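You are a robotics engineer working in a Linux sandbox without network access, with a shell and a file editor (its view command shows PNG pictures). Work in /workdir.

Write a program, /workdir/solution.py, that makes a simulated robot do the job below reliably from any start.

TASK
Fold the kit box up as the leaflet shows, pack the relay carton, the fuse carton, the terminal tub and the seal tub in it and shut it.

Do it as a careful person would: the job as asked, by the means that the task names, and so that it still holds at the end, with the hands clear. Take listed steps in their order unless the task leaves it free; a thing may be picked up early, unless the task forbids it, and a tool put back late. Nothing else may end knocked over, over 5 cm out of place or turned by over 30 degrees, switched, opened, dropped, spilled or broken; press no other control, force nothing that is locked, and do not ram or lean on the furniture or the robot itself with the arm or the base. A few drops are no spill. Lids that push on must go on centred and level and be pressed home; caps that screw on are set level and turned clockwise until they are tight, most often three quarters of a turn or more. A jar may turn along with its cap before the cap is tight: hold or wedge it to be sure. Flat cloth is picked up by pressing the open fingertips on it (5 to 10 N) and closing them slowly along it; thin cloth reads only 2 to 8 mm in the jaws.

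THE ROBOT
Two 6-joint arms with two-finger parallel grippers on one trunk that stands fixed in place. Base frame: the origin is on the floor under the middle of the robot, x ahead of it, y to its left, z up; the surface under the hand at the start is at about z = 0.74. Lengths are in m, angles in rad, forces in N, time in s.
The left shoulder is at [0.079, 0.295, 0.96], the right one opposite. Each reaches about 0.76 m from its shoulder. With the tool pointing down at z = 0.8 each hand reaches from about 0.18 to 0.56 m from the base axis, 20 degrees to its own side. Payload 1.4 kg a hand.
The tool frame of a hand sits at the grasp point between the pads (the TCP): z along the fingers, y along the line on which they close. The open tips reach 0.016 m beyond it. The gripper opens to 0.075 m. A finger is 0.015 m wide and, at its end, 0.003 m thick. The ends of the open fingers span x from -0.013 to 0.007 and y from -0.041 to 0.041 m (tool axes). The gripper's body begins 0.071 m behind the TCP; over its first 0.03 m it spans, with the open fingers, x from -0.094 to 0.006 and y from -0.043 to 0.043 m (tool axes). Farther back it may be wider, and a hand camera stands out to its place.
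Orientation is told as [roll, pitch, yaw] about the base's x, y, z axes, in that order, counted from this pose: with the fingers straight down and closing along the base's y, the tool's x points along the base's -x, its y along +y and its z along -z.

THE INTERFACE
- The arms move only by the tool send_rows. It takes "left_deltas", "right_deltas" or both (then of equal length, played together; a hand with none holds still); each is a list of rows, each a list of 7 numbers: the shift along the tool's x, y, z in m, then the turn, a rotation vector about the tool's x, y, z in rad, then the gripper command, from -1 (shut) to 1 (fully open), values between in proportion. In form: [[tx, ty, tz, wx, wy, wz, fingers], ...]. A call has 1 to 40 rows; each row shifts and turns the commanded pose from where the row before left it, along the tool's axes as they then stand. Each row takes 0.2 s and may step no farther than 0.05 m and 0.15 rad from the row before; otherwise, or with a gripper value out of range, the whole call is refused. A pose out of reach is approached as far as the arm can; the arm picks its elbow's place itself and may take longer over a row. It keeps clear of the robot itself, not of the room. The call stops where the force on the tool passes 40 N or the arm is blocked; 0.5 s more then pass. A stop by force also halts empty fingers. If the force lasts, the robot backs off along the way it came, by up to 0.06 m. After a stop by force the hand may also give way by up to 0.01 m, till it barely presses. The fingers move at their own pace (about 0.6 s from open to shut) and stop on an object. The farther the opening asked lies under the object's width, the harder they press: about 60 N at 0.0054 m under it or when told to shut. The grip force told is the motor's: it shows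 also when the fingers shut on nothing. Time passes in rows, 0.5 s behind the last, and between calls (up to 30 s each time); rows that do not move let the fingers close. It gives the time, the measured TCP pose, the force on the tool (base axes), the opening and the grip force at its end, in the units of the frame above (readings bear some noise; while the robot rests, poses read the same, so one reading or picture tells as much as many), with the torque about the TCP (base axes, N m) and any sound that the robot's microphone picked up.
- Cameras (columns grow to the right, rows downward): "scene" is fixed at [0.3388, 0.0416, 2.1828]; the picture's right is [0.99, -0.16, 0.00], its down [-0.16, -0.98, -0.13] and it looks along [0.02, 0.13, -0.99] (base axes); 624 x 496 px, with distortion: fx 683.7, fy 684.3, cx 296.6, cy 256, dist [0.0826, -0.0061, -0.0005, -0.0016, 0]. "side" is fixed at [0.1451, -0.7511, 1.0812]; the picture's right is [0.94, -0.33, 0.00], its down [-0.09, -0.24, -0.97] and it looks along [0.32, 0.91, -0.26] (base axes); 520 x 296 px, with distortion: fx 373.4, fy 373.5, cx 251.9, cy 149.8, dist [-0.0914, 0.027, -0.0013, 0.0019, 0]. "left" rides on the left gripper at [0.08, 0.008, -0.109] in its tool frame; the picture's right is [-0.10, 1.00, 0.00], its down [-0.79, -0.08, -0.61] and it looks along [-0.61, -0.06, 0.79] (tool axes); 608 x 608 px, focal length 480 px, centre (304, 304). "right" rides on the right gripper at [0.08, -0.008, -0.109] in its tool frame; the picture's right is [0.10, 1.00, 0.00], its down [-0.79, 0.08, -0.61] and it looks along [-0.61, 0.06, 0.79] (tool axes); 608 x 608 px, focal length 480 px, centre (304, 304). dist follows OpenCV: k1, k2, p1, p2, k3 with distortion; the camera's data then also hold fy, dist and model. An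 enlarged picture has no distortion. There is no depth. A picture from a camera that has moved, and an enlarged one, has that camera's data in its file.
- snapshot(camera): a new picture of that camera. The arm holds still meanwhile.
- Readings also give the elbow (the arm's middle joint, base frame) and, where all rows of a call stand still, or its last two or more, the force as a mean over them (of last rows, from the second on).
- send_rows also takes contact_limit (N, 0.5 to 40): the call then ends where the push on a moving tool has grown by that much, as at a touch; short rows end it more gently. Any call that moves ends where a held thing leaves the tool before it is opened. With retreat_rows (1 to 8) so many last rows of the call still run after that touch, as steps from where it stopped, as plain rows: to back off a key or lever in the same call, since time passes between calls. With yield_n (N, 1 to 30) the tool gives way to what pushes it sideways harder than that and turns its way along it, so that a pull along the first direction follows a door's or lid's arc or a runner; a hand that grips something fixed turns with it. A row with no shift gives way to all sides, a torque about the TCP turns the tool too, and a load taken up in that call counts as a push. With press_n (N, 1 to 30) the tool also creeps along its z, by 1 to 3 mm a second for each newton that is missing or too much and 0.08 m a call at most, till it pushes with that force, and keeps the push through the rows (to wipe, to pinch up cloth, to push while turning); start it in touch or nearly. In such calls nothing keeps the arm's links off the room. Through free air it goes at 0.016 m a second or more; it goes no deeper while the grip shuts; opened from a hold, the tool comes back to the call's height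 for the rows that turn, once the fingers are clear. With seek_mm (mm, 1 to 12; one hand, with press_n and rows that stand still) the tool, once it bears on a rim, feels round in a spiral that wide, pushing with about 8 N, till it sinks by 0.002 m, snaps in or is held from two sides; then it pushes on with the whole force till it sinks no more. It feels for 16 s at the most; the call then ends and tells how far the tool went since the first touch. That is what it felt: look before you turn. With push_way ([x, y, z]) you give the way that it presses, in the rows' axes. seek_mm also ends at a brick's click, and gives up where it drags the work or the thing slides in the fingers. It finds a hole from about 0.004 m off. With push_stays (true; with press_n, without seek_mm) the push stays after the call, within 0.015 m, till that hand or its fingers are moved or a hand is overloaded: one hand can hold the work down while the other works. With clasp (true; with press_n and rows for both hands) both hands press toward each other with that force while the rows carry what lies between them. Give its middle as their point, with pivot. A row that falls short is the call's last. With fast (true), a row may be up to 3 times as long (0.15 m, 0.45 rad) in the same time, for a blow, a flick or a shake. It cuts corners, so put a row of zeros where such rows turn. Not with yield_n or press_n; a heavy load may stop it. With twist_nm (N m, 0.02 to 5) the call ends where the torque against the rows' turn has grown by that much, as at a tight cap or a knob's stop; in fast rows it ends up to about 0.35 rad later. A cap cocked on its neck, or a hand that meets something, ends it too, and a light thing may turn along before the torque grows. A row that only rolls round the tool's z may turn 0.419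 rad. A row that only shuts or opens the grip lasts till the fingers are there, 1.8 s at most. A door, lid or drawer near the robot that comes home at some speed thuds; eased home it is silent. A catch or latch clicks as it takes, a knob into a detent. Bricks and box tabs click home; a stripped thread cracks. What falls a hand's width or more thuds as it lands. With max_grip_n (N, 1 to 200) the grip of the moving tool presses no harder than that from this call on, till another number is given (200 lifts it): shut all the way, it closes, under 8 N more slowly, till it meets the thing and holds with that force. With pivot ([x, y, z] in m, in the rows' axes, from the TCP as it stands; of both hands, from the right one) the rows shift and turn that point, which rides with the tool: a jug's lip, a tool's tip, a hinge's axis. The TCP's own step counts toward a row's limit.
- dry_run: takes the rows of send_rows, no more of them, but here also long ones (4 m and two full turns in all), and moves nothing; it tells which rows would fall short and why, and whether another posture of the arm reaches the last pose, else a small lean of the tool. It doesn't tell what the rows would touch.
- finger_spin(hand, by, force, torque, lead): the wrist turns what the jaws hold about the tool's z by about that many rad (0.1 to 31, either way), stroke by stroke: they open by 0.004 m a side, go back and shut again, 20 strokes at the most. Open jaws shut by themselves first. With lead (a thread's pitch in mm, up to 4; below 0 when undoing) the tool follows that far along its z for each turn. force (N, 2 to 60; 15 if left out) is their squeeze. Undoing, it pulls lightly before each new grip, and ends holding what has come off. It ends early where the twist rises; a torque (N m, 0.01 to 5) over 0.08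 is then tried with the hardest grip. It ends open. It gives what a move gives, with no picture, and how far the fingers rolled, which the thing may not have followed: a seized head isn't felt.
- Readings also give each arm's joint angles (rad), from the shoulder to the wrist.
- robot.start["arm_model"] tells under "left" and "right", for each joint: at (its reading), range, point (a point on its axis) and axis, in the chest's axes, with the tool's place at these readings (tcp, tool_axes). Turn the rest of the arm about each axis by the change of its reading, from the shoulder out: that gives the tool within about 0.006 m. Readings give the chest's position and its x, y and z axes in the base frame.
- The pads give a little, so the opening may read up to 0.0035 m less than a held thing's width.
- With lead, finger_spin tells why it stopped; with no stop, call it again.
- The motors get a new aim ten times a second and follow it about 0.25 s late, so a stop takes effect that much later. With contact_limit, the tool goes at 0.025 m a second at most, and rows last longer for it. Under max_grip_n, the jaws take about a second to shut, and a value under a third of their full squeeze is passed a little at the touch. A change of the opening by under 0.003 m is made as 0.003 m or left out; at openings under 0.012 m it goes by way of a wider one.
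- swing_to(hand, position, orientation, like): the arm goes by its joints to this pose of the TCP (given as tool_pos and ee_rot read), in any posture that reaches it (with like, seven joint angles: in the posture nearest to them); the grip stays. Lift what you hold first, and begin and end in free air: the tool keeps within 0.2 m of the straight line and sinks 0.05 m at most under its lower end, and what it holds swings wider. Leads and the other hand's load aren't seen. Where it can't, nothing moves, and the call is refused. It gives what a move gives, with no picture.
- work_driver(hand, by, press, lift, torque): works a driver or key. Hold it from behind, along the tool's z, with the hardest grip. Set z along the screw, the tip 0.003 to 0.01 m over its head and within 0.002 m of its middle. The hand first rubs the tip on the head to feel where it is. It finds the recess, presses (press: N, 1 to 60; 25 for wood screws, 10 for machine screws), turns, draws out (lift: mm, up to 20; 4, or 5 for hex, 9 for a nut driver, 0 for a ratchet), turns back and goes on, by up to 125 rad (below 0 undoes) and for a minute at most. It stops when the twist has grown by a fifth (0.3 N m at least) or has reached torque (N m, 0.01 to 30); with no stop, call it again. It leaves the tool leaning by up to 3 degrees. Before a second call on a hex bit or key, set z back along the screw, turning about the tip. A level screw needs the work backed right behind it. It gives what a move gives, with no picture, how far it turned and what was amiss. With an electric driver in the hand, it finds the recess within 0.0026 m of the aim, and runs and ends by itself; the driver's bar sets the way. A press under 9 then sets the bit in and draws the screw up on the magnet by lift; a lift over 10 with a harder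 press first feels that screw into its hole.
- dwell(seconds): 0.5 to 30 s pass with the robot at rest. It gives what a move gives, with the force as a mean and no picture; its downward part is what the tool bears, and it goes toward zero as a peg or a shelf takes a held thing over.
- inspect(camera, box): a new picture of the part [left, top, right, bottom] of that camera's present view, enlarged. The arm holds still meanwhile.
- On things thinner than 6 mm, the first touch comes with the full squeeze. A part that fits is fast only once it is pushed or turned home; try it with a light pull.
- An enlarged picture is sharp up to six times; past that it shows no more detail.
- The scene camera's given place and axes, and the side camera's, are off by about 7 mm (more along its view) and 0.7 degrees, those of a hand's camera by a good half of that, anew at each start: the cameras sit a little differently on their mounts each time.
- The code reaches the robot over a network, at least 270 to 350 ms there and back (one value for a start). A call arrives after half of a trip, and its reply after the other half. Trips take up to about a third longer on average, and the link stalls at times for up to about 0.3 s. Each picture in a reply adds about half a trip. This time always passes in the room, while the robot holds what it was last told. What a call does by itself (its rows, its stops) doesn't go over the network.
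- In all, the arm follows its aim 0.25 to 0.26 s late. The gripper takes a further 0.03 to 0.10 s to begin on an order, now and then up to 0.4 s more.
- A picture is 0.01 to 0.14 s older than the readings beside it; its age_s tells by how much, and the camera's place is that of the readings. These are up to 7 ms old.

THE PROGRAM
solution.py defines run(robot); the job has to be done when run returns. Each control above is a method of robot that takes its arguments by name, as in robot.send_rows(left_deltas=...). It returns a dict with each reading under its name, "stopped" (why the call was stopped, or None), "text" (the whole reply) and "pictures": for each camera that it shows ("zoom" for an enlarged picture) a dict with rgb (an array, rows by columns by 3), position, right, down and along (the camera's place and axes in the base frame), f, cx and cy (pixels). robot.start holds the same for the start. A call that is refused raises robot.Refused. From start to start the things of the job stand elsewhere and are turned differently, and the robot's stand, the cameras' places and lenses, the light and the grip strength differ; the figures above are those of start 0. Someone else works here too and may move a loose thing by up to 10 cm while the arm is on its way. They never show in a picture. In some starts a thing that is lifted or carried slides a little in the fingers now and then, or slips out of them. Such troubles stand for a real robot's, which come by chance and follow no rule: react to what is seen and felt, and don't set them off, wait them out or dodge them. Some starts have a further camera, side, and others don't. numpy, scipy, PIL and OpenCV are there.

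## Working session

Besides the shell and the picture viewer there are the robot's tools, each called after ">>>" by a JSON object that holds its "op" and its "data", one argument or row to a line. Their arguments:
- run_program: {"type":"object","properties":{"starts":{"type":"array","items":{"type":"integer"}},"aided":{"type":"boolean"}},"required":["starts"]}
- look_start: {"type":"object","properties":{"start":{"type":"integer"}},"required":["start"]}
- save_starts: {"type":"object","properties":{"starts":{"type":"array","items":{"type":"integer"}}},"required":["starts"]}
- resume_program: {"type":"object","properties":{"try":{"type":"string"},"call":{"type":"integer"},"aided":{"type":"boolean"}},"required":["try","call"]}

Start 0 reads:
clock: 0.0
left_tool_pos: [0.3352, 0.211, 0.9505]
left_ee_rot: [0.008, -0.002, 0.0]
left_wrist_force: [-1.2, -0.7, 0.1]
left_ft_torque: [-0.01, -0.02, -0.03]
left_gripper_width: 0.0751
left_finger_force: 0.1
left_joint angles: [0.276, 0.232, 0.0, 1.682, 1.229, 1.58, 0.278]
left_elbow: [0.138, 0.2779, 1.217]
right_tool_pos: [0.3077, -0.1202, 0.9518]
right_ee_rot: [-0.002, 0.017, 0.005]
right_wrist_force: [-0.1, 0.0, -0.1]
right_ft_torque: [0.01, -0.02, 0.01]
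right_gripper_width: 0.0751
right_finger_force: 0.1
right_joint angles: [0.55, 0.29, 0.0, 1.609, 1.26, 1.564, 0.545]
right_elbow: [0.141, -0.2499, 1.2131]
chest position: [0.0, -0.0002, 0.9599]
chest axes: [[1.0, -0.0004, 0.0], [0.0004, 1.0, 0.0], [0.0, 0.0, 1.0]]
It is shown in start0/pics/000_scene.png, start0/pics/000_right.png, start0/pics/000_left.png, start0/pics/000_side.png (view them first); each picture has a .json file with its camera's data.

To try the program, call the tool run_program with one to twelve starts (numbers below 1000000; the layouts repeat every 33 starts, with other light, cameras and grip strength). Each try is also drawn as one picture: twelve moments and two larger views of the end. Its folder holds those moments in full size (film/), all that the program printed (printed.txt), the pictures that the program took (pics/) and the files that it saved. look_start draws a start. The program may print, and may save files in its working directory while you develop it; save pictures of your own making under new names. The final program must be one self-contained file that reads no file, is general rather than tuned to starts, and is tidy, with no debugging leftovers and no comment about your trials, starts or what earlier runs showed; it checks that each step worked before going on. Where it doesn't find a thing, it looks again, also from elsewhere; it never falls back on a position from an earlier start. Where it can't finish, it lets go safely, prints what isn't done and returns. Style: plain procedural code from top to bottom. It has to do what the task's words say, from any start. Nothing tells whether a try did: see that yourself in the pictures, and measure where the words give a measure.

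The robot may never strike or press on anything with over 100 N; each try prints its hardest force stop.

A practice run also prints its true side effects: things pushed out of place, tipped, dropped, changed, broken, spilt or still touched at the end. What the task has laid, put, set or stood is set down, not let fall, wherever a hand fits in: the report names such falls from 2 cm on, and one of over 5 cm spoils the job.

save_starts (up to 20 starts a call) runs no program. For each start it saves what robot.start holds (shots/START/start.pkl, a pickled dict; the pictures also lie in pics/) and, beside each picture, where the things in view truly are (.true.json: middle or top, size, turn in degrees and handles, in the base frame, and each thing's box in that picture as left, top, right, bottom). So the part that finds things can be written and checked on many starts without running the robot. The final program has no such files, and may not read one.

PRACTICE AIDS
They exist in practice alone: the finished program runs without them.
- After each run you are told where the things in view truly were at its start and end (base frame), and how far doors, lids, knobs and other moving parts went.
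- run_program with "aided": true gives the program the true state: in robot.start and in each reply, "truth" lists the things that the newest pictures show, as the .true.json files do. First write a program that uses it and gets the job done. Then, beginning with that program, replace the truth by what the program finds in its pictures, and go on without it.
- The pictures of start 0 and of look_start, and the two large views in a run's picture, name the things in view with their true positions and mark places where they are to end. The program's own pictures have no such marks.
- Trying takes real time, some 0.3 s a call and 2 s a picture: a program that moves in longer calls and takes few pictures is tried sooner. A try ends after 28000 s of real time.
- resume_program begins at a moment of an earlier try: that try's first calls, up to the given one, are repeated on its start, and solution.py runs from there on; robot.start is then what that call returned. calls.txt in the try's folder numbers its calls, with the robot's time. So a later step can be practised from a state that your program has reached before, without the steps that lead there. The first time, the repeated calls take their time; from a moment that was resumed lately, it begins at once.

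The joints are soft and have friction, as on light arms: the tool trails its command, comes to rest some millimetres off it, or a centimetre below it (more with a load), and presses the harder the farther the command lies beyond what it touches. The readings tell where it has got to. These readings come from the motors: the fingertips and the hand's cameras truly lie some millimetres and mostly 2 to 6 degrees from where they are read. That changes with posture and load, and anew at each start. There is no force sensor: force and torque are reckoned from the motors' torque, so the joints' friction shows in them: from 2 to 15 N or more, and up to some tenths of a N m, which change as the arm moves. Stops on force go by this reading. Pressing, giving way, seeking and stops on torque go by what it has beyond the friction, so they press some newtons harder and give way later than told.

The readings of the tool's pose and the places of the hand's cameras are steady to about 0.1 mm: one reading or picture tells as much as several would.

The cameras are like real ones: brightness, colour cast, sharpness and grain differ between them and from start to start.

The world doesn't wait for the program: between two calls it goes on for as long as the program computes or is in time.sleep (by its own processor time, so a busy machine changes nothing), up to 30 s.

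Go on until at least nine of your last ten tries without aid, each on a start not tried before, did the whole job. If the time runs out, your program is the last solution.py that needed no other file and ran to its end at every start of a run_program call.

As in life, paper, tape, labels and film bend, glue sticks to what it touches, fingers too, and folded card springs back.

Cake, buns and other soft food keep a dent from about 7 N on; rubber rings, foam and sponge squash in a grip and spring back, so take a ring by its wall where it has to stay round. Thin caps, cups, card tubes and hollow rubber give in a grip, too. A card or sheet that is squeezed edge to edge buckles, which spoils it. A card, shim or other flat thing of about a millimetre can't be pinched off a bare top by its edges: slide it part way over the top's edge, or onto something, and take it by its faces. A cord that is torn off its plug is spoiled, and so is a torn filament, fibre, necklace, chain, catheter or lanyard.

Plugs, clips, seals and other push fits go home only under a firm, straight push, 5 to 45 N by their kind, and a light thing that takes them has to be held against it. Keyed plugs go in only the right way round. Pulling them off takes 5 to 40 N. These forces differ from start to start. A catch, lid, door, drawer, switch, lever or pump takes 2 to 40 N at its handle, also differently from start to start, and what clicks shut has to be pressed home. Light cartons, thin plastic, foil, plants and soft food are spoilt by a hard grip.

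```bash
cd /workdir; ls -laR . | head -50; cat start0/pics/*.json; nproc; free -g; python3 -V; pip list 2>/dev/null
```

```text
.:
total 16
drwxr-xr-x  4 agent agent 4096 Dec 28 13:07 .
drwxr-xr-x 22 root  root  4096 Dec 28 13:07 ..
drwxr-xr-x  2 agent agent 4096 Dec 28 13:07 pics
drwxr-xr-x  3 agent agent 4096 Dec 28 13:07 start0

./pics:
total 8
drwxr-xr-x 2 agent agent 4096 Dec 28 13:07 .
drwxr-xr-x 4 agent agent 4096 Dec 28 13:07 ..

./start0:
total 12
drwxr-xr-x 3 agent agent 4096 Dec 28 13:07 .
drwxr-xr-x 4 agent agent 4096 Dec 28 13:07 ..
drwxr-xr-x 2 agent agent 4096 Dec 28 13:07 pics

./start0/pics:
total 1480
drwxr-xr-x 2 agent agent   4096 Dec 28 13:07 .
drwxr-xr-x 3 agent agent   4096 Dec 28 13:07 ..
-rw-r--r-- 1 agent agent    199 Jan  1  1970 000_left.json
-rw-r--r-- 1 agent agent 445666 Jan  1  1970 000_left.png
-rw-r--r-- 1 agent agent    200 Jan  1  1970 000_right.json
-rw-r--r-- 1 agent agent 394809 Jan  1  1970 000_right.png
-rw-r--r-- 1 agent agent    278 Jan  1  1970 000_scene.json
-rw-r--r-- 1 agent agent 421167 Jan  1  1970 000_scene.png
-rw-r--r-- 1 agent agent    277 Jan  1  1970 000_side.json
-rw-r--r-- 1 agent agent 222624 Jan  1  1970 000_side.png
{"position": [0.2552, 0.2173, 1.0599], "right": [0.0985, 0.9951, 0.0089], "down": [0.7862, -0.0833, 0.6124], "along": [0.6101, -0.0532, -0.7905], "f": 480.3, "cx": 304.0, "cy": 304.0, "age_s": 0.027}{"position": [0.2292, -0.1271, 1.0624], "right": [-0.1014, 0.9949, -0.0007], "down": [0.7974, 0.0817, 0.5979], "along": [0.5948, 0.0601, -0.8016], "f": 480.3, "cx": 304.0, "cy": 304.0, "age_s": 0.049}{"position": [0.3388, 0.0416, 2.1828], "right": [0.9863, -0.1649, 0.0], "down": [-0.1635, -0.9779, -0.1306], "along": [0.0215, 0.1288, -0.9914], "f": 683.7, "cx": 296.6, "cy": 256.0, "fy": 684.3, "dist": [0.0826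, -0.0061, -0.0005, -0.0016, 0], "model": "radial", "age_s": 0.021}{"position": [0.1451, -0.7511, 1.0812], "right": [0.9438, -0.3307, 0.0], "down": [-0.0852, -0.2433, -0.9662], "along": [0.3195, 0.9119, -0.2578], "f": 373.4, "cx": 251.9, "cy": 149.8, "fy": 373.5, "dist": [-0.0914, 0.027, -0.0013, 0.0019, 0], "model": "radial", "age_s": 0.039}2
               total        used        free      shared  buff/cache   available
Mem:               3           0           3           0           0           3
Swap:              0           0           0
Python 3.13.15
```

View /workdir/start0/pics/000_scene.png

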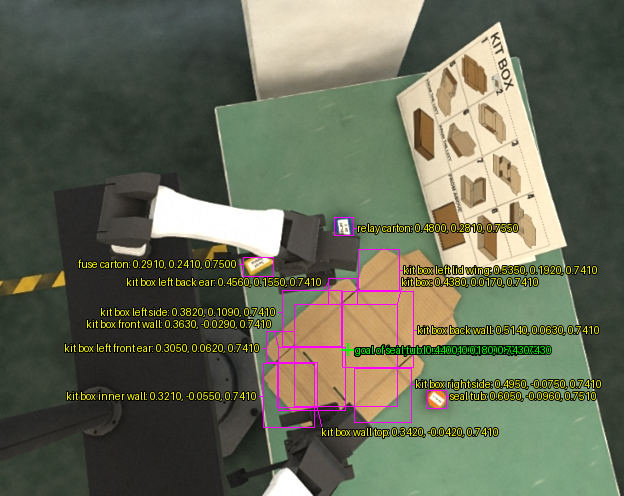

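View /workdir/start0/pics/000_right.png

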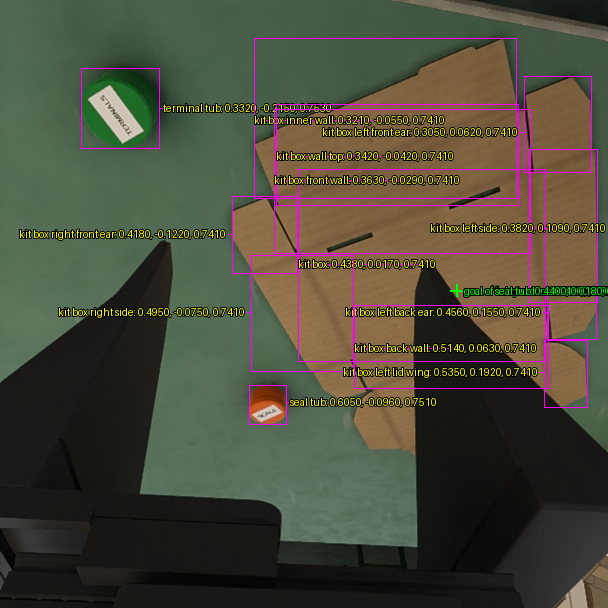

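View /workdir/start0/pics/000_left.png

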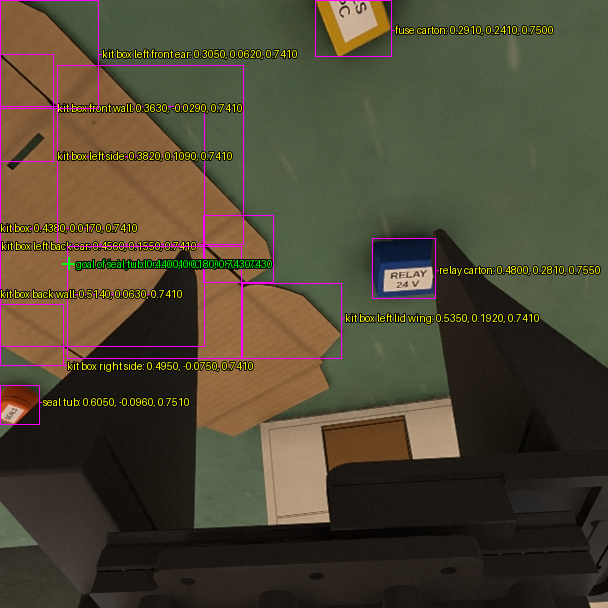

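View /workdir/start0/pics/000_side.png

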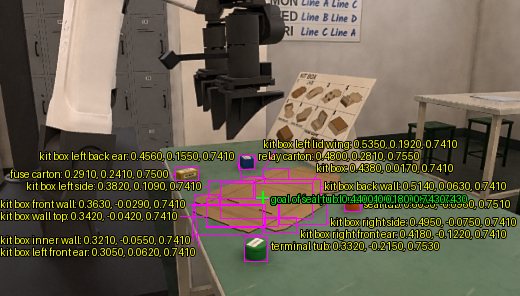

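>>> {"op": "save_starts", "data": {
  "starts": [0,1,2,3,4,5,6,7,8,9,10,11,12,13,14,15,16,17,18,19]
}}

```text
shots/0: start.pkl, pics/000_scene.true.json, pics/000_right.true.json, pics/000_left.true.json, pics/000_side.true.json
shots/1: start.pkl, pics/000_scene.true.json, pics/000_right.true.json, pics/000_left.true.json, pics/000_side.true.json
shots/2: start.pkl, pics/000_scene.true.json, pics/000_right.true.json, pics/000_left.true.json, pics/000_side.true.json
shots/3: start.pkl, pics/000_scene.true.json, pics/000_right.true.json, pics/000_left.true.json, pics/000_side.true.json
shots/4: start.pkl, pics/000_scene.true.json, pics/000_right.true.json, pics/000_left.true.json, pics/000_side.true.json
shots/5: start.pkl, pics/000_scene.true.json, pics/000_right.true.json, pics/000_left.true.json, pics/000_side.true.json
shots/6: start.pkl, pics/000_scene.true.json, pics/000_right.true.json, pics/000_left.true.json, pics/000_side.true.json
shots/7: start.pkl, pics/000_scene.true.json, pics/000_right.true.json, pics/000_left.true.json, pics/000_side.true.json
shots/8: start.pkl, pics/000_scene.true.json, pics/000_right.true.json, pics/000_left.true.json, pics/000_side.true.json
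shots/9: start.pkl, pics/000_scene.true.json, pics/000_right.true.json, pics/000_left.true.json, pics/000_side.true.json
shots/10: start.pkl, pics/000_scene.true.json, pics/000_right.true.json, pics/000_left.true.json, pics/000_side.true.json
shots/11: start.pkl, pics/000_scene.true.json, pics/000_right.true.json, pics/000_left.true.json, pics/000_side.true.json
shots/12: start.pkl, pics/000_scene.true.json, pics/000_right.true.json, pics/000_left.true.json, pics/000_side.true.json
shots/13: start.pkl, pics/000_scene.true.json, pics/000_right.true.json, pics/000_left.true.json, pics/000_side.true.json
shots/14: start.pkl, pics/000_scene.true.json, pics/000_right.true.json, pics/000_left.true.json, pics/000_side.true.json
shots/15: start.pkl, pics/000_scene.true.json, pics/000_right.true.json, pics/000_left.true.json, pics/000_side.true.json
shots/16: start.pkl, pics/000_scene.true.json, pics/000_right.true.json, pics/000_left.true.json, pics/000_side.true.json
shots/17: start.pkl, pics/000_scene.true.json, pics/000_right.true.json, pics/000_left.true.json, pics/000_side.true.json
shots/18: start.pkl, pics/000_scene.true.json, pics/000_right.true.json, pics/000_left.true.json, pics/000_side.true.json
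shots/19: start.pkl, pics/000_scene.true.json, pics/000_right.true.json, pics/000_left.true.json, pics/000_side.true.json
```

```bash
cd /workdir; ls -R shots | head -40; python3 -c "
import numpy, scipy, cv2, PIL; print(numpy.__version__, scipy.__version__, cv2.__version__, PIL.__version__)
try:
    import matplotlib; print(matplotlib.__version__)
except Exception as e: print(e)
try:
    import mujoco; print(mujoco.__version__)
except Exception as e: print(e)
"
```

```text
shots:
0
1
10
11
12
13
14
15
16
17
18
19
2
3
4
5
6
7
8
9

shots/0:
pics
start.pkl

shots/0/pics:
000_left.json
000_left.png
000_left.true.json
000_right.json
000_right.png
000_right.true.json
000_scene.json
000_scene.png
000_scene.true.json
000_side.json
000_side.png
000_side.true.json

2.3.5 1.16.1 4.12.0 12.3.0
No module named 'matplotlib'
3.10.0
```

>>> {"op": "save_starts", "data": {
  "starts": [20,21,22,23,24,25,26,27,28,29,30,31,32,33,34]
}}

```text
shots/20: start.pkl, pics/000_scene.true.json, pics/000_right.true.json, pics/000_left.true.json, pics/000_side.true.json
shots/21: start.pkl, pics/000_scene.true.json, pics/000_right.true.json, pics/000_left.true.json, pics/000_side.true.json
shots/22: start.pkl, pics/000_scene.true.json, pics/000_right.true.json, pics/000_left.true.json, pics/000_side.true.json
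shots/23: start.pkl, pics/000_scene.true.json, pics/000_right.true.json, pics/000_left.true.json, pics/000_side.true.json
shots/24: start.pkl, pics/000_scene.true.json, pics/000_right.true.json, pics/000_left.true.json, pics/000_side.true.json
shots/25: start.pkl, pics/000_scene.true.json, pics/000_right.true.json, pics/000_left.true.json, pics/000_side.true.json
shots/26: start.pkl, pics/000_scene.true.json, pics/000_right.true.json, pics/000_left.true.json, pics/000_side.true.json
shots/27: start.pkl, pics/000_scene.true.json, pics/000_right.true.json, pics/000_left.true.json, pics/000_side.true.json
shots/28: start.pkl, pics/000_scene.true.json, pics/000_right.true.json, pics/000_left.true.json, pics/000_side.true.json
shots/29: start.pkl, pics/000_scene.true.json, pics/000_right.true.json, pics/000_left.true.json, pics/000_side.true.json
shots/30: start.pkl, pics/000_scene.true.json, pics/000_right.true.json, pics/000_left.true.json, pics/000_side.true.json
shots/31: start.pkl, pics/000_scene.true.json, pics/000_right.true.json, pics/000_left.true.json, pics/000_side.true.json
shots/32: start.pkl, pics/000_scene.true.json, pics/000_right.true.json, pics/000_left.true.json, pics/000_side.true.json
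shots/33: start.pkl, pics/000_scene.true.json, pics/000_right.true.json, pics/000_left.true.json, pics/000_side.true.json
shots/34: start.pkl, pics/000_scene.true.json, pics/000_right.true.json, pics/000_left.true.json, pics/000_side.true.json
```

```bash
cd /workdir; cat shots/0/pics/000_scene.true.json; echo; python3 -c "
import pickle
s=pickle.load(open('shots/0/start.pkl','rb'))
for k,v in s.items():
    if k!='pictures': print(k,v)
for k,v in s['pictures'].items(): print(k,{a:(b if a!='rgb' else b.shape) for a,b in v.items()})
"
```

```text
{"time_s": 0.0, "things": [{"name": "kit box", "centre": [0.438, 0.017, 0.741], "size": [0.173, 0.133, 0.003], "yaw": -58.0, "tilt": 0, "foot_top_z": [0.74, 0.743], "box": [294, 304, 397, 406]}, {"name": "relay carton", "centre": [0.48, 0.281, 0.755], "size": [0.046, 0.034, 0.03], "yaw": 88.0, "tilt": 0, "foot_top_z": [0.74, 0.77], "box": [334, 217, 353, 235]}, {"name": "kit box inside", "top": [0.44, 0.018, 0.743], "size": [0.146, 0.096], "yaw": -58.0}, {"name": "fuse carton", "centre": [0.291, 0.241, 0.75], "size": [0.055, 0.032, 0.02], "yaw": 20.0, "tilt": 0, "foot_top_z": [0.74, 0.76], "box": [243, 257, 273, 276]}, {"name": "terminal tub", "centre": [0.332, -0.215, 0.753], "size": [0.04, 0.04, 0.026], "yaw": -144.0, "tilt": 0, "foot_top_z": [0.74, 0.766]}, {"name": "seal tub", "centre": [0.605, -0.096, 0.751], "size": [0.036, 0.036, 0.022], "yaw": 133.0, "tilt": 0, "foot_top_z": [0.74, 0.762], "box": [427, 390, 446, 408]}, {"name": "kit box inner wall", "centre": [0.321, -0.055, 0.741], "handles": [[0.31, -0.062, 0.741]], "moves": "turns", "axis": [-0.52, 0.85, 0.0], "pivot": [0.339, -0.044, 0.741], "now": 0.0, "shut_open": [90.0, 0.0], "box": [263, 363, 314, 427]}, {"name": "kit box wall top", "centre": [0.342, -0.042, 0.741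], "moves": "turns", "axis": [-0.52, 0.85, 0.0], "pivot": [0.345, -0.04, 0.741], "now": -0.0, "shut_open": [90.0, 0.0], "box": [277, 362, 317, 407]}, {"name": "kit box front wall", "centre": [0.363, -0.029, 0.741], "moves": "turns", "axis": [-0.52, 0.85, 0.0], "pivot": [0.382, -0.018, 0.741], "now": -0.0, "shut_open": [90.0, 0.0], "box": [278, 347, 345, 410]}, {"name": "kit box left side", "centre": [0.382, 0.109, 0.741], "moves": "turns", "axis": [0.85, 0.52, 0.0], "pivot": [0.393, 0.091, 0.741], "now": 0.0, "shut_open": [90.0, 0.0], "box": [282, 290, 341, 346]}, {"name": "kit box right front ear", "centre": [0.418, -0.122, 0.741], "handles": [[0.398, -0.13, 0.741]], "moves": "turns", "axis": [-0.52, 0.85, 0.0], "pivot": [0.442, -0.109, 0.741], "now": -0.0, "shut_open": [90.0, 0.0]}, {"name": "kit box left back ear", "centre": [0.456, 0.155, 0.741], "handles": [[0.476, 0.157, 0.741]], "moves": "turns", "axis": [0.52, -0.85, 0.0], "pivot": [0.435, 0.143, 0.741], "now": 0.0, "shut_open": [90.0, 0.0], "box": [328, 278, 357, 304]}, {"name": "kit box left front ear", "centre": [0.305, 0.062, 0.741], "handles": [[0.292, 0.043, 0.741]], "moves": "turns", "axis": [-0.52, 0.85, 0.0], "pivot": [0.328, 0.077, 0.741], "now": -0.0, "shut_open": [90.0, 0.0], "box": [266, 331, 294, 362]}, {"name": "kit box right side", "centre": [0.495, -0.075, 0.741], "moves": "turns", "axis": [-0.85, -0.52, 0.0], "pivot": [0.484, -0.056, 0.741], "now": 0.0, "shut_open": [90.0, 0.0], "box": [354, 368, 411, 422]}, {"name": "kit box left lid wing", "centre": [0.535, 0.192, 0.741], "handles": [[0.538, 0.206, 0.741]], "moves": "turns", "axis": [0.85, 0.52, 0.0], "pivot": [0.541, 0.177, 0.741], "now": 0.0, "shut_open": [90.0, 0.0], "box": [358, 249, 399, 290]}, {"name": "kit box back wall", "centre": [0.514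, 0.063, 0.741], "moves": "turns", "axis": [0.52, -0.85, 0.0], "pivot": [0.495, 0.052, 0.741], "now": -0.0, "shut_open": [90.0, 0.0], "box": [342, 291, 413, 367]}]}
stopped None
text clock: 0.0
left_tool_pos: [0.3352, 0.211, 0.9505]
left_ee_rot: [0.008, -0.002, 0.0]
left_wrist_force: [-1.2, -0.7, 0.1]
left_ft_torque: [-0.01, -0.02, -0.03]
left_gripper_width: 0.0751
left_finger_force: 0.1
left_joint angles: [0.276, 0.232, 0.0, 1.682, 1.229, 1.58, 0.278]
left_elbow: [0.138, 0.2779, 1.217]
right_tool_pos: [0.3077, -0.1202, 0.9518]
right_ee_rot: [-0.002, 0.017, 0.005]
right_wrist_force: [-0.1, 0.0, -0.1]
right_ft_torque: [0.01, -0.02, 0.01]
right_gripper_width: 0.0751
right_finger_force: 0.1
right_joint angles: [0.55, 0.29, 0.0, 1.609, 1.26, 1.564, 0.545]
right_elbow: [0.141, -0.2499, 1.2131]
chest position: [0.0, -0.0002, 0.9599]
chest axes: [[1.0, -0.0004, 0.0], [0.0004, 1.0, 0.0], [0.0, 0.0, 1.0]]
clock 0.0
left_tool_pos [0.3352, 0.211, 0.9505]
left_ee_rot [0.008, -0.002, 0.0]
left_wrist_force [-1.2, -0.7, 0.1]
left_ft_torque [-0.01, -0.02, -0.03]
left_gripper_width 0.0751
left_finger_force 0.1
left_joint angles [0.276, 0.232, 0.0, 1.682, 1.229, 1.58, 0.278]
left_elbow [0.138, 0.2779, 1.217]
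right_tool_pos [0.3077, -0.1202, 0.9518]
right_ee_rot [-0.002, 0.017, 0.005]
right_wrist_force [-0.1, 0.0, -0.1]
right_ft_torque [0.01, -0.02, 0.01]
right_gripper_width 0.0751
right_finger_force 0.1
right_joint angles [0.55, 0.29, 0.0, 1.609, 1.26, 1.564, 0.545]
right_elbow [0.141, -0.2499, 1.2131]
chest position [0.0, -0.0002, 0.9599]
chest axes [[1.0, -0.0004, 0.0], [0.0004, 1.0, 0.0], [0.0, 0.0, 1.0]]
arm_model {'left': {'at': [0.27663, 0.23143, 0.0, 1.68285, 1.22854, 1.58022, 0.27663], 'range': [[-2.58309, 3.01942], [-1.53589, 2.05949], [0.0, 0.0], [0.03491, 3.05433], [-1.53589, 1.53589], [0.03491, 3.10669], [-2.05949, 2.05949]], 'point': [[0.06, 0.3, -0.0409], [0.0792, 0.2945, 0.0], [0.0792, 0.2945, 0.0], [0.1375, 0.278, 0.257], [0.3789, 0.2095, 0.2309], [0.4168, 0.1987, 0.1569], [0.3788, 0.2098, 0.1216]], 'axis': [[0.0, 0.0, -1.0], [0.2731, 0.962, 0.0], [0.0, 0.0, 0.0], [0.2731, 0.962, 0.0], [0.2731, 0.962, 0.0], [0.962, -0.2731, -0.0013], [-0.0013, -0.0093, 1.0]], 'slides': [False, False, False, False, False, False, False], 'tcp': [0.335, 0.2111, -0.0094], 'tool_axes': [[-1.0, 0.0, -0.0013], [0.0, 1.0, 0.0093], [0.0013, 0.0093, -1.0]]}, 'right': {'at': [0.55013, 0.2892, 0.0, 1.6085, 1.25995, 1.56329, 0.54489], 'range': [[-2.58309, 3.01942], [-1.53589, 2.05949], [0.0, 0.0], [0.03491, 3.05433], [-1.53589, 1.53589], [0.03491, 3.10669], [-2.05949, 2.05949]], 'point': [[0.06, -0.3, -0.0409], [0.077, -0.2895, 0.0], [0.077, -0.2895, 0.0], [0.1412, -0.2502, 0.253], [0.3554, -0.1188, 0.2312], [0.3881, -0.0988, 0.1566], [0.3538, -0.1195, 0.1219]], 'axis': [[0.0, 0.0, 1.0], [-0.5228, 0.8525, 0.0], [0.0, 0.0, 0.0], [-0.5228, 0.8525, 0.0], [-0.5228, 0.8525, 0.0], [-0.8524, -0.5227, 0.016], [-0.0176, -0.002, -0.9998]], 'slides': [False, False, False, False, False, False, False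], 'tcp': [0.3075, -0.12, -0.0083], 'tool_axes': [[-0.9998, -0.0051, 0.0176], [-0.0051, 1.0, -0.0019], [-0.0176, -0.002, -0.9998]]}}
scene {'position': array([0.3388, 0.0416, 2.1828]), 'right': array([ 0.9863, -0.1649,  0.    ]), 'down': array([-0.1635, -0.9779, -0.1306]), 'along': array([ 0.0215,  0.1288, -0.9914]), 'f': 683.7, 'cx': 296.6, 'cy': 256.0, 'fy': 684.3, 'dist': array([ 0.0826, -0.0061, -0.0005, -0.0016,  0.    ]), 'model': 'radial', 'age_s': 0.021, 'rgb': (496, 624, 3)}
right {'position': array([ 0.2292, -0.1271,  1.0624]), 'right': array([-1.014e-01,  9.949e-01, -7.000e-04]), 'down': array([0.7974, 0.0817, 0.5979]), 'along': array([ 0.5948,  0.0601, -0.8016]), 'f': 480.3, 'cx': 304.0, 'cy': 304.0, 'age_s': 0.049, 'rgb': (608, 608, 3)}
left {'position': array([0.2552, 0.2173, 1.0599]), 'right': array([0.0985, 0.9951, 0.0089]), 'down': array([ 0.7862, -0.0833,  0.6124]), 'along': array([ 0.6101, -0.0532, -0.7905]), 'f': 480.3, 'cx': 304.0, 'cy': 304.0, 'age_s': 0.027, 'rgb': (608, 608, 3)}
side {'position': array([ 0.1451, -0.7511,  1.0812]), 'right': array([ 0.9438, -0.3307,  0.    ]), 'down': array([-0.0852, -0.2433, -0.9662]), 'along': array([ 0.3195,  0.9119, -0.2578]), 'f': 373.4, 'cx': 251.9, 'cy': 149.8, 'fy': 373.5, 'dist': array([-0.0914,  0.027 , -0.0013,  0.0019,  0.    ]), 'model': 'radial', 'age_s': 0.039, 'rgb': (296, 520, 3)}
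```

```bash
cd /workdir; mkdir -p tools view; cat > tools/sheet.py <<'E'
import pickle,json,glob,numpy as np,cv2
ims=[]
for i in range(35):
    s=pickle.load(open(f'shots/{i}/start.pkl','rb'))
    T={}
    for f in glob.glob(f'shots/{i}/pics/*.true.json'):
        for t in json.load(open(f))['things']: T[t['name']]=t
    b=T['kit box']
    print(i,list(s['pictures']),b['centre'],b['size'],b['yaw'],T['kit box inside']['size'])
    print('     ',[(n.split()[0],T[n]['centre'],T[n]['size'],T[n]['yaw']) for n in T if 'kit box' not in n])
    im=s['pictures']['scene']['rgb'][:,:,::-1].copy()
    im=cv2.resize(im,(624,496))
    cv2.putText(im,str(i),(10,30),0,1,(0,0,255),2)
    ims.append(im)
ims.append(ims[0]*0)
for k in range(4):
    a=ims[k*9:k*9+9]
    cv2.imwrite(f'view/sheet{k}.jpg',np.vstack([np.hstack(a[r*3:r*3+3]) for r in range(3)]))
E
python3 tools/sheet.py
```

```text
0 ['scene', 'right', 'left', 'side'] [0.438, 0.017, 0.741] [0.173, 0.133, 0.003] -58.0 [0.146, 0.096]
      [('relay', [0.48, 0.281, 0.755], [0.046, 0.034, 0.03], 88.0), ('fuse', [0.291, 0.241, 0.75], [0.055, 0.032, 0.02], 20.0), ('terminal', [0.332, -0.215, 0.753], [0.04, 0.04, 0.026], -144.0), ('seal', [0.605, -0.096, 0.751], [0.036, 0.036, 0.022], 133.0)]
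1 ['scene', 'right', 'left', 'side'] [0.365, -0.138, 0.741] [0.173, 0.133, 0.003] -94.0 [0.146, 0.096]
      [('relay', [0.379, 0.165, 0.755], [0.046, 0.034, 0.03], 36.0), ('fuse', [0.418, 0.097, 0.75], [0.055, 0.032, 0.02], 164.0), ('terminal', [0.453, -0.335, 0.753], [0.04, 0.04, 0.026], -108.0), ('seal', [0.36, -0.313, 0.751], [0.036, 0.036, 0.022], 23.0)]
2 ['scene', 'right', 'left', 'side'] [0.444, 0.012, 0.741] [0.173, 0.133, 0.003] -74.0 [0.146, 0.096]
      [('relay', [0.414, 0.278, 0.755], [0.046, 0.034, 0.03], 76.0), ('fuse', [0.516, 0.301, 0.75], [0.055, 0.032, 0.02], -23.0), ('terminal', [0.356, -0.194, 0.753], [0.04, 0.04, 0.026], -150.0), ('seal', [0.526, -0.25, 0.751], [0.036, 0.036, 0.022], 46.0)]
3 ['scene', 'right', 'left', 'side'] [0.423, -0.036, 0.741] [0.173, 0.133, 0.003] -80.0 [0.146, 0.096]
      [('relay', [0.474, 0.204, 0.755], [0.046, 0.034, 0.03], 44.0), ('fuse', [0.354, 0.131, 0.75], [0.055, 0.032, 0.02], 147.0), ('terminal', [0.435, -0.233, 0.753], [0.04, 0.04, 0.026], -59.0), ('seal', [0.307, -0.234, 0.751], [0.036, 0.036, 0.022], -17.0)]
4 ['scene', 'right', 'left', 'side'] [0.365, -0.086, 0.741] [0.173, 0.133, 0.003] -95.0 [0.146, 0.096]
      [('relay', [0.383, 0.11, 0.755], [0.046, 0.034, 0.03], 104.0), ('fuse', [0.391, 0.245, 0.75], [0.055, 0.032, 0.02], 31.0), ('terminal', [0.304, -0.295, 0.753], [0.04, 0.04, 0.026], 93.0), ('seal', [0.492, -0.377, 0.751], [0.036, 0.036, 0.022], -161.0)]
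5 ['scene', 'right', 'left', 'side'] [0.506, -0.106, 0.741] [0.173, 0.133, 0.003] -107.0 [0.146, 0.096]
      [('relay', [0.564, 0.178, 0.755], [0.046, 0.034, 0.03], -108.0), ('fuse', [0.348, 0.057, 0.75], [0.055, 0.032, 0.02], 69.0), ('terminal', [0.306, -0.27, 0.753], [0.04, 0.04, 0.026], 163.0), ('seal', [0.373, -0.349, 0.751], [0.036, 0.036, 0.022], -80.0)]
6 ['scene', 'right', 'left', 'side'] [0.479, -0.029, 0.741] [0.173, 0.133, 0.003] 4.0 [0.146, 0.096]
      [('relay', [0.337, 0.228, 0.755], [0.046, 0.034, 0.03], 158.0), ('fuse', [0.478, 0.318, 0.75], [0.055, 0.032, 0.02], 13.0), ('terminal', [0.305, -0.255, 0.753], [0.04, 0.04, 0.026], -67.0), ('seal', [0.629, -0.216, 0.751], [0.036, 0.036, 0.022], -70.0)]
7 ['scene', 'right', 'left', 'side'] [0.51, 0.034, 0.741] [0.173, 0.133, 0.003] 63.0 [0.146, 0.096]
      [('relay', [0.406, 0.397, 0.755], [0.046, 0.034, 0.03], 57.0), ('fuse', [0.512, 0.31, 0.75], [0.055, 0.032, 0.02], -100.0), ('terminal', [0.542, -0.211, 0.753], [0.04, 0.04, 0.026], -151.0), ('seal', [0.362, -0.172, 0.751], [0.036, 0.036, 0.022], 71.0)]
8 ['scene', 'right', 'left', 'side'] [0.429, -0.05, 0.741] [0.173, 0.133, 0.003] -77.0 [0.146, 0.096]
      [('relay', [0.413, 0.197, 0.755], [0.046, 0.034, 0.03], 99.0), ('fuse', [0.369, 0.124, 0.75], [0.055, 0.032, 0.02], -120.0), ('terminal', [0.423, -0.262, 0.753], [0.04, 0.04, 0.026], 120.0), ('seal', [0.575, -0.207, 0.751], [0.036, 0.036, 0.022], 97.0)]
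9 ['scene', 'right', 'left', 'side'] [0.389, -0.026, 0.741] [0.173, 0.133, 0.003] 170.0 [0.146, 0.096]
      [('relay', [0.49, 0.198, 0.755], [0.046, 0.034, 0.03], -10.0), ('fuse', [0.403, 0.29, 0.75], [0.055, 0.032, 0.02], 152.0), ('terminal', [0.491, -0.348, 0.753], [0.04, 0.04, 0.026], -97.0), ('seal', [0.296, -0.348, 0.751], [0.036, 0.036, 0.022], 108.0)]
10 ['scene', 'right', 'left', 'side'] [0.446, -0.079, 0.741] [0.173, 0.133, 0.003] -85.0 [0.146, 0.096]
      [('relay', [0.315, 0.139, 0.755], [0.046, 0.034, 0.03], -105.0), ('fuse', [0.383, 0.135, 0.75], [0.055, 0.032, 0.02], 44.0), ('terminal', [0.546, -0.31, 0.753], [0.04, 0.04, 0.026], 24.0), ('seal', [0.387, -0.278, 0.751], [0.036, 0.036, 0.022], 27.0)]
11 ['scene', 'right', 'left', 'side'] [0.421, -0.098, 0.741] [0.173, 0.133, 0.003] -110.0 [0.146, 0.096]
      [('relay', [0.316, 0.098, 0.755], [0.046, 0.034, 0.03], 32.0), ('fuse', [0.44, 0.095, 0.75], [0.055, 0.032, 0.02], 149.0), ('terminal', [0.487, -0.398, 0.753], [0.04, 0.04, 0.026], -129.0), ('seal', [0.307, -0.311, 0.751], [0.036, 0.036, 0.022], 62.0)]
12 ['scene', 'right', 'left', 'side'] [0.395, -0.071, 0.741] [0.173, 0.133, 0.003] -67.0 [0.146, 0.096]
      [('relay', [0.469, 0.17, 0.755], [0.046, 0.034, 0.03], 135.0), ('fuse', [0.388, 0.239, 0.75], [0.055, 0.032, 0.02], -174.0), ('terminal', [0.587, -0.222, 0.753], [0.04, 0.04, 0.026], 114.0), ('seal', [0.331, -0.324, 0.751], [0.036, 0.036, 0.022], 92.0)]
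13 ['scene', 'right', 'left', 'side'] [0.466, -0.166, 0.741] [0.173, 0.133, 0.003] 33.0 [0.146, 0.096]
      [('relay', [0.527, 0.093, 0.755], [0.046, 0.034, 0.03], 128.0), ('fuse', [0.441, 0.222, 0.75], [0.055, 0.032, 0.02], -175.0), ('terminal', [0.442, -0.395, 0.753], [0.04, 0.04, 0.026], -168.0), ('seal', [0.375, -0.433, 0.751], [0.036, 0.036, 0.022], -33.0)]
14 ['scene', 'right', 'left', 'side'] [0.354, -0.181, 0.741] [0.173, 0.133, 0.003] -135.0 [0.146, 0.096]
      [('relay', [0.291, 0.042, 0.755], [0.046, 0.034, 0.03], -63.0), ('fuse', [0.31, 0.263, 0.75], [0.055, 0.032, 0.02], 76.0), ('terminal', [0.287, -0.4, 0.753], [0.04, 0.04, 0.026], 173.0), ('seal', [0.253, -0.337, 0.751], [0.036, 0.036, 0.022], -109.0)]
15 ['scene', 'right', 'left', 'side'] [0.414, -0.096, 0.741] [0.173, 0.133, 0.003] -93.0 [0.146, 0.096]
      [('relay', [0.433, 0.107, 0.755], [0.046, 0.034, 0.03], 157.0), ('fuse', [0.311, 0.1, 0.75], [0.055, 0.032, 0.02], 127.0), ('terminal', [0.375, -0.299, 0.753], [0.04, 0.04, 0.026], 160.0), ('seal', [0.272, -0.447, 0.751], [0.036, 0.036, 0.022], 164.0)]
16 ['scene', 'right', 'left', 'side'] [0.447, -0.102, 0.741] [0.173, 0.133, 0.003] -82.0 [0.146, 0.096]
      [('relay', [0.556, 0.115, 0.755], [0.046, 0.034, 0.03], 125.0), ('fuse', [0.442, 0.126, 0.75], [0.055, 0.032, 0.02], -156.0), ('terminal', [0.388, -0.416, 0.753], [0.04, 0.04, 0.026], 151.0), ('seal', [0.458, -0.302, 0.751], [0.036, 0.036, 0.022], 13.0)]
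17 ['scene', 'right', 'left', 'side'] [0.509, -0.171, 0.741] [0.173, 0.133, 0.003] -92.0 [0.146, 0.096]
      [('relay', [0.469, 0.067, 0.755], [0.046, 0.034, 0.03], 62.0), ('fuse', [0.34, 0.031, 0.75], [0.055, 0.032, 0.02], 94.0), ('terminal', [0.418, -0.348, 0.753], [0.04, 0.04, 0.026], 27.0), ('seal', [0.516, -0.498, 0.751], [0.036, 0.036, 0.022], -157.0)]
18 ['scene', 'right', 'left', 'side'] [0.511, -0.034, 0.741] [0.173, 0.133, 0.003] 72.0 [0.146, 0.096]
      [('relay', [0.543, 0.194, 0.755], [0.046, 0.034, 0.03], 133.0), ('fuse', [0.495, 0.266, 0.75], [0.055, 0.032, 0.02], -152.0), ('terminal', [0.584, -0.355, 0.753], [0.04, 0.04, 0.026], -117.0), ('seal', [0.489, -0.255, 0.751], [0.036, 0.036, 0.022], -57.0)]
19 ['scene', 'right', 'left', 'side'] [0.405, -0.037, 0.741] [0.173, 0.133, 0.003] -110.0 [0.146, 0.096]
      [('relay', [0.34, 0.198, 0.755], [0.046, 0.034, 0.03], 150.0), ('fuse', [0.485, 0.197, 0.75], [0.055, 0.032, 0.02], 159.0), ('terminal', [0.308, -0.235, 0.753], [0.04, 0.04, 0.026], -166.0), ('seal', [0.402, -0.244, 0.751], [0.036, 0.036, 0.022], 77.0)]
20 ['scene', 'right', 'left', 'side'] [0.426, 0.176, 0.741] [0.173, 0.133, 0.003] -131.0 [0.146, 0.096]
      [('relay', [0.456, 0.409, 0.755], [0.046, 0.034, 0.03], 14.0), ('fuse', [0.321, 0.402, 0.75], [0.055, 0.032, 0.02], -65.0), ('terminal', [0.479, -0.131, 0.753], [0.04, 0.04, 0.026], 123.0), ('seal', [0.584, -0.093, 0.751], [0.036, 0.036, 0.022], -56.0)]
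21 ['scene', 'right', 'left', 'side'] [0.379, -0.038, 0.741] [0.173, 0.133, 0.003] -118.0 [0.146, 0.096]
      [('relay', [0.502, 0.129, 0.755], [0.046, 0.034, 0.03], 65.0), ('fuse', [0.385, 0.182, 0.75], [0.055, 0.032, 0.02], 23.0), ('terminal', [0.269, -0.25, 0.753], [0.04, 0.04, 0.026], -143.0), ('seal', [0.399, -0.343, 0.751], [0.036, 0.036, 0.022], -73.0)]
22 ['scene', 'right', 'left', 'side'] [0.318, -0.168, 0.741] [0.173, 0.133, 0.003] -92.0 [0.146, 0.096]
      [('relay', [0.382, 0.103, 0.755], [0.046, 0.034, 0.03], -36.0), ('fuse', [0.232, 0.05, 0.75], [0.055, 0.032, 0.02], -104.0), ('terminal', [0.25, -0.416, 0.753], [0.04, 0.04, 0.026], 47.0), ('seal', [0.489, -0.402, 0.751], [0.036, 0.036, 0.022], -142.0)]
23 ['scene', 'right', 'left', 'side'] [0.423, 0.029, 0.741] [0.173, 0.133, 0.003] -113.0 [0.146, 0.096]
      [('relay', [0.249, 0.201, 0.755], [0.046, 0.034, 0.03], -45.0), ('fuse', [0.412, 0.371, 0.75], [0.055, 0.032, 0.02], 13.0), ('terminal', [0.438, -0.219, 0.753], [0.04, 0.04, 0.026], 116.0), ('seal', [0.313, -0.192, 0.751], [0.036, 0.036, 0.022], 69.0)]
24 ['scene', 'right', 'left', 'side'] [0.393, 0.037, 0.741] [0.173, 0.133, 0.003] -81.0 [0.146, 0.096]
      [('relay', [0.569, 0.239, 0.755], [0.046, 0.034, 0.03], -139.0), ('fuse', [0.562, 0.323, 0.75], [0.055, 0.032, 0.02], -135.0), ('terminal', [0.363, -0.221, 0.753], [0.04, 0.04, 0.026], -41.0), ('seal', [0.435, -0.215, 0.751], [0.036, 0.036, 0.022], 36.0)]
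25 ['scene', 'right', 'left', 'side'] [0.471, 0.041, 0.741] [0.173, 0.133, 0.003] -94.0 [0.146, 0.096]
      [('relay', [0.504, 0.287, 0.755], [0.046, 0.034, 0.03], 21.0), ('fuse', [0.42, 0.232, 0.75], [0.055, 0.032, 0.02], 161.0), ('terminal', [0.626, -0.196, 0.753], [0.04, 0.04, 0.026], 57.0), ('seal', [0.54, -0.163, 0.751], [0.036, 0.036, 0.022], 83.0)]
26 ['scene', 'right', 'left', 'side'] [0.513, -0.129, 0.741] [0.173, 0.133, 0.003] 103.0 [0.146, 0.096]
      [('relay', [0.459, 0.085, 0.755], [0.046, 0.034, 0.03], -30.0), ('fuse', [0.599, 0.238, 0.75], [0.055, 0.032, 0.02], 51.0), ('terminal', [0.485, -0.427, 0.753], [0.04, 0.04, 0.026], 180.0), ('seal', [0.498, -0.367, 0.751], [0.036, 0.036, 0.022], 95.0)]
27 ['scene', 'right', 'left', 'side'] [0.465, -0.22, 0.741] [0.173, 0.133, 0.003] -90.0 [0.146, 0.096]
      [('relay', [0.461, 0.196, 0.755], [0.046, 0.034, 0.03], -62.0), ('fuse', [0.349, 0.018, 0.75], [0.055, 0.032, 0.02], -109.0), ('terminal', [0.41, -0.432, 0.753], [0.04, 0.04, 0.026], 106.0), ('seal', [0.274, -0.354, 0.751], [0.036, 0.036, 0.022], -154.0)]
28 ['scene', 'right', 'left', 'side'] [0.297, -0.1, 0.741] [0.173, 0.133, 0.003] -95.0 [0.146, 0.096]
      [('relay', [0.507, 0.176, 0.755], [0.046, 0.034, 0.03], -149.0), ('fuse', [0.341, 0.222, 0.75], [0.055, 0.032, 0.02], -114.0), ('terminal', [0.382, -0.38, 0.753], [0.04, 0.04, 0.026], -134.0), ('seal', [0.431, -0.296, 0.751], [0.036, 0.036, 0.022], 36.0)]
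29 ['scene', 'right', 'left', 'side'] [0.449, 0.027, 0.741] [0.173, 0.133, 0.003] -107.0 [0.146, 0.096]
      [('relay', [0.457, 0.205, 0.755], [0.046, 0.034, 0.03], -33.0), ('fuse', [0.367, 0.242, 0.75], [0.055, 0.032, 0.02], -13.0), ('terminal', [0.333, -0.176, 0.753], [0.04, 0.04, 0.026], 36.0), ('seal', [0.541, -0.216, 0.751], [0.036, 0.036, 0.022], -82.0)]
30 ['scene', 'right', 'left', 'side'] [0.37, -0.126, 0.741] [0.173, 0.133, 0.003] -115.0 [0.146, 0.096]
      [('relay', [0.413, 0.096, 0.755], [0.046, 0.034, 0.03], 112.0), ('fuse', [0.271, 0.19, 0.75], [0.055, 0.032, 0.02], -34.0), ('terminal', [0.327, -0.334, 0.753], [0.04, 0.04, 0.026], -169.0), ('seal', [0.354, -0.423, 0.751], [0.036, 0.036, 0.022], -105.0)]
31 ['scene', 'right', 'left', 'side'] [0.449, -0.089, 0.741] [0.173, 0.133, 0.003] -93.0 [0.146, 0.096]
      [('relay', [0.554, 0.172, 0.755], [0.046, 0.034, 0.03], -77.0), ('fuse', [0.398, 0.132, 0.75], [0.055, 0.032, 0.02], 155.0), ('terminal', [0.496, -0.476, 0.753], [0.04, 0.04, 0.026], -68.0), ('seal', [0.479, -0.356, 0.751], [0.036, 0.036, 0.022], -120.0)]
32 ['scene', 'right', 'left', 'side'] [0.481, -0.219, 0.741] [0.173, 0.133, 0.003] -82.0 [0.146, 0.096]
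      [('relay', [0.382, -0.025, 0.755], [0.046, 0.034, 0.03], -78.0), ('fuse', [0.535, 0.153, 0.75], [0.055, 0.032, 0.02], 11.0), ('terminal', [0.316, -0.363, 0.753], [0.04, 0.04, 0.026], 11.0), ('seal', [0.316, -0.473, 0.751], [0.036, 0.036, 0.022], -12.0)]
33 ['scene', 'right', 'left', 'side'] [0.438, 0.017, 0.741] [0.173, 0.133, 0.003] -58.0 [0.146, 0.096]
      [('relay', [0.48, 0.281, 0.755], [0.046, 0.034, 0.03], 88.0), ('fuse', [0.291, 0.241, 0.75], [0.055, 0.032, 0.02], 20.0), ('terminal', [0.332, -0.215, 0.753], [0.04, 0.04, 0.026], -144.0), ('seal', [0.605, -0.096, 0.751], [0.036, 0.036, 0.022], 133.0)]
34 ['scene', 'right', 'left', 'side'] [0.365, -0.138, 0.741] [0.173, 0.133, 0.003] -94.0 [0.146, 0.096]
      [('relay', [0.379, 0.165, 0.755], [0.046, 0.034, 0.03], 36.0), ('fuse', [0.418, 0.097, 0.75], [0.055, 0.032, 0.02], 164.0), ('terminal', [0.453, -0.335, 0.753], [0.04, 0.04, 0.026], -108.0), ('seal', [0.36, -0.313, 0.751], [0.036, 0.036, 0.022], 23.0)]
```

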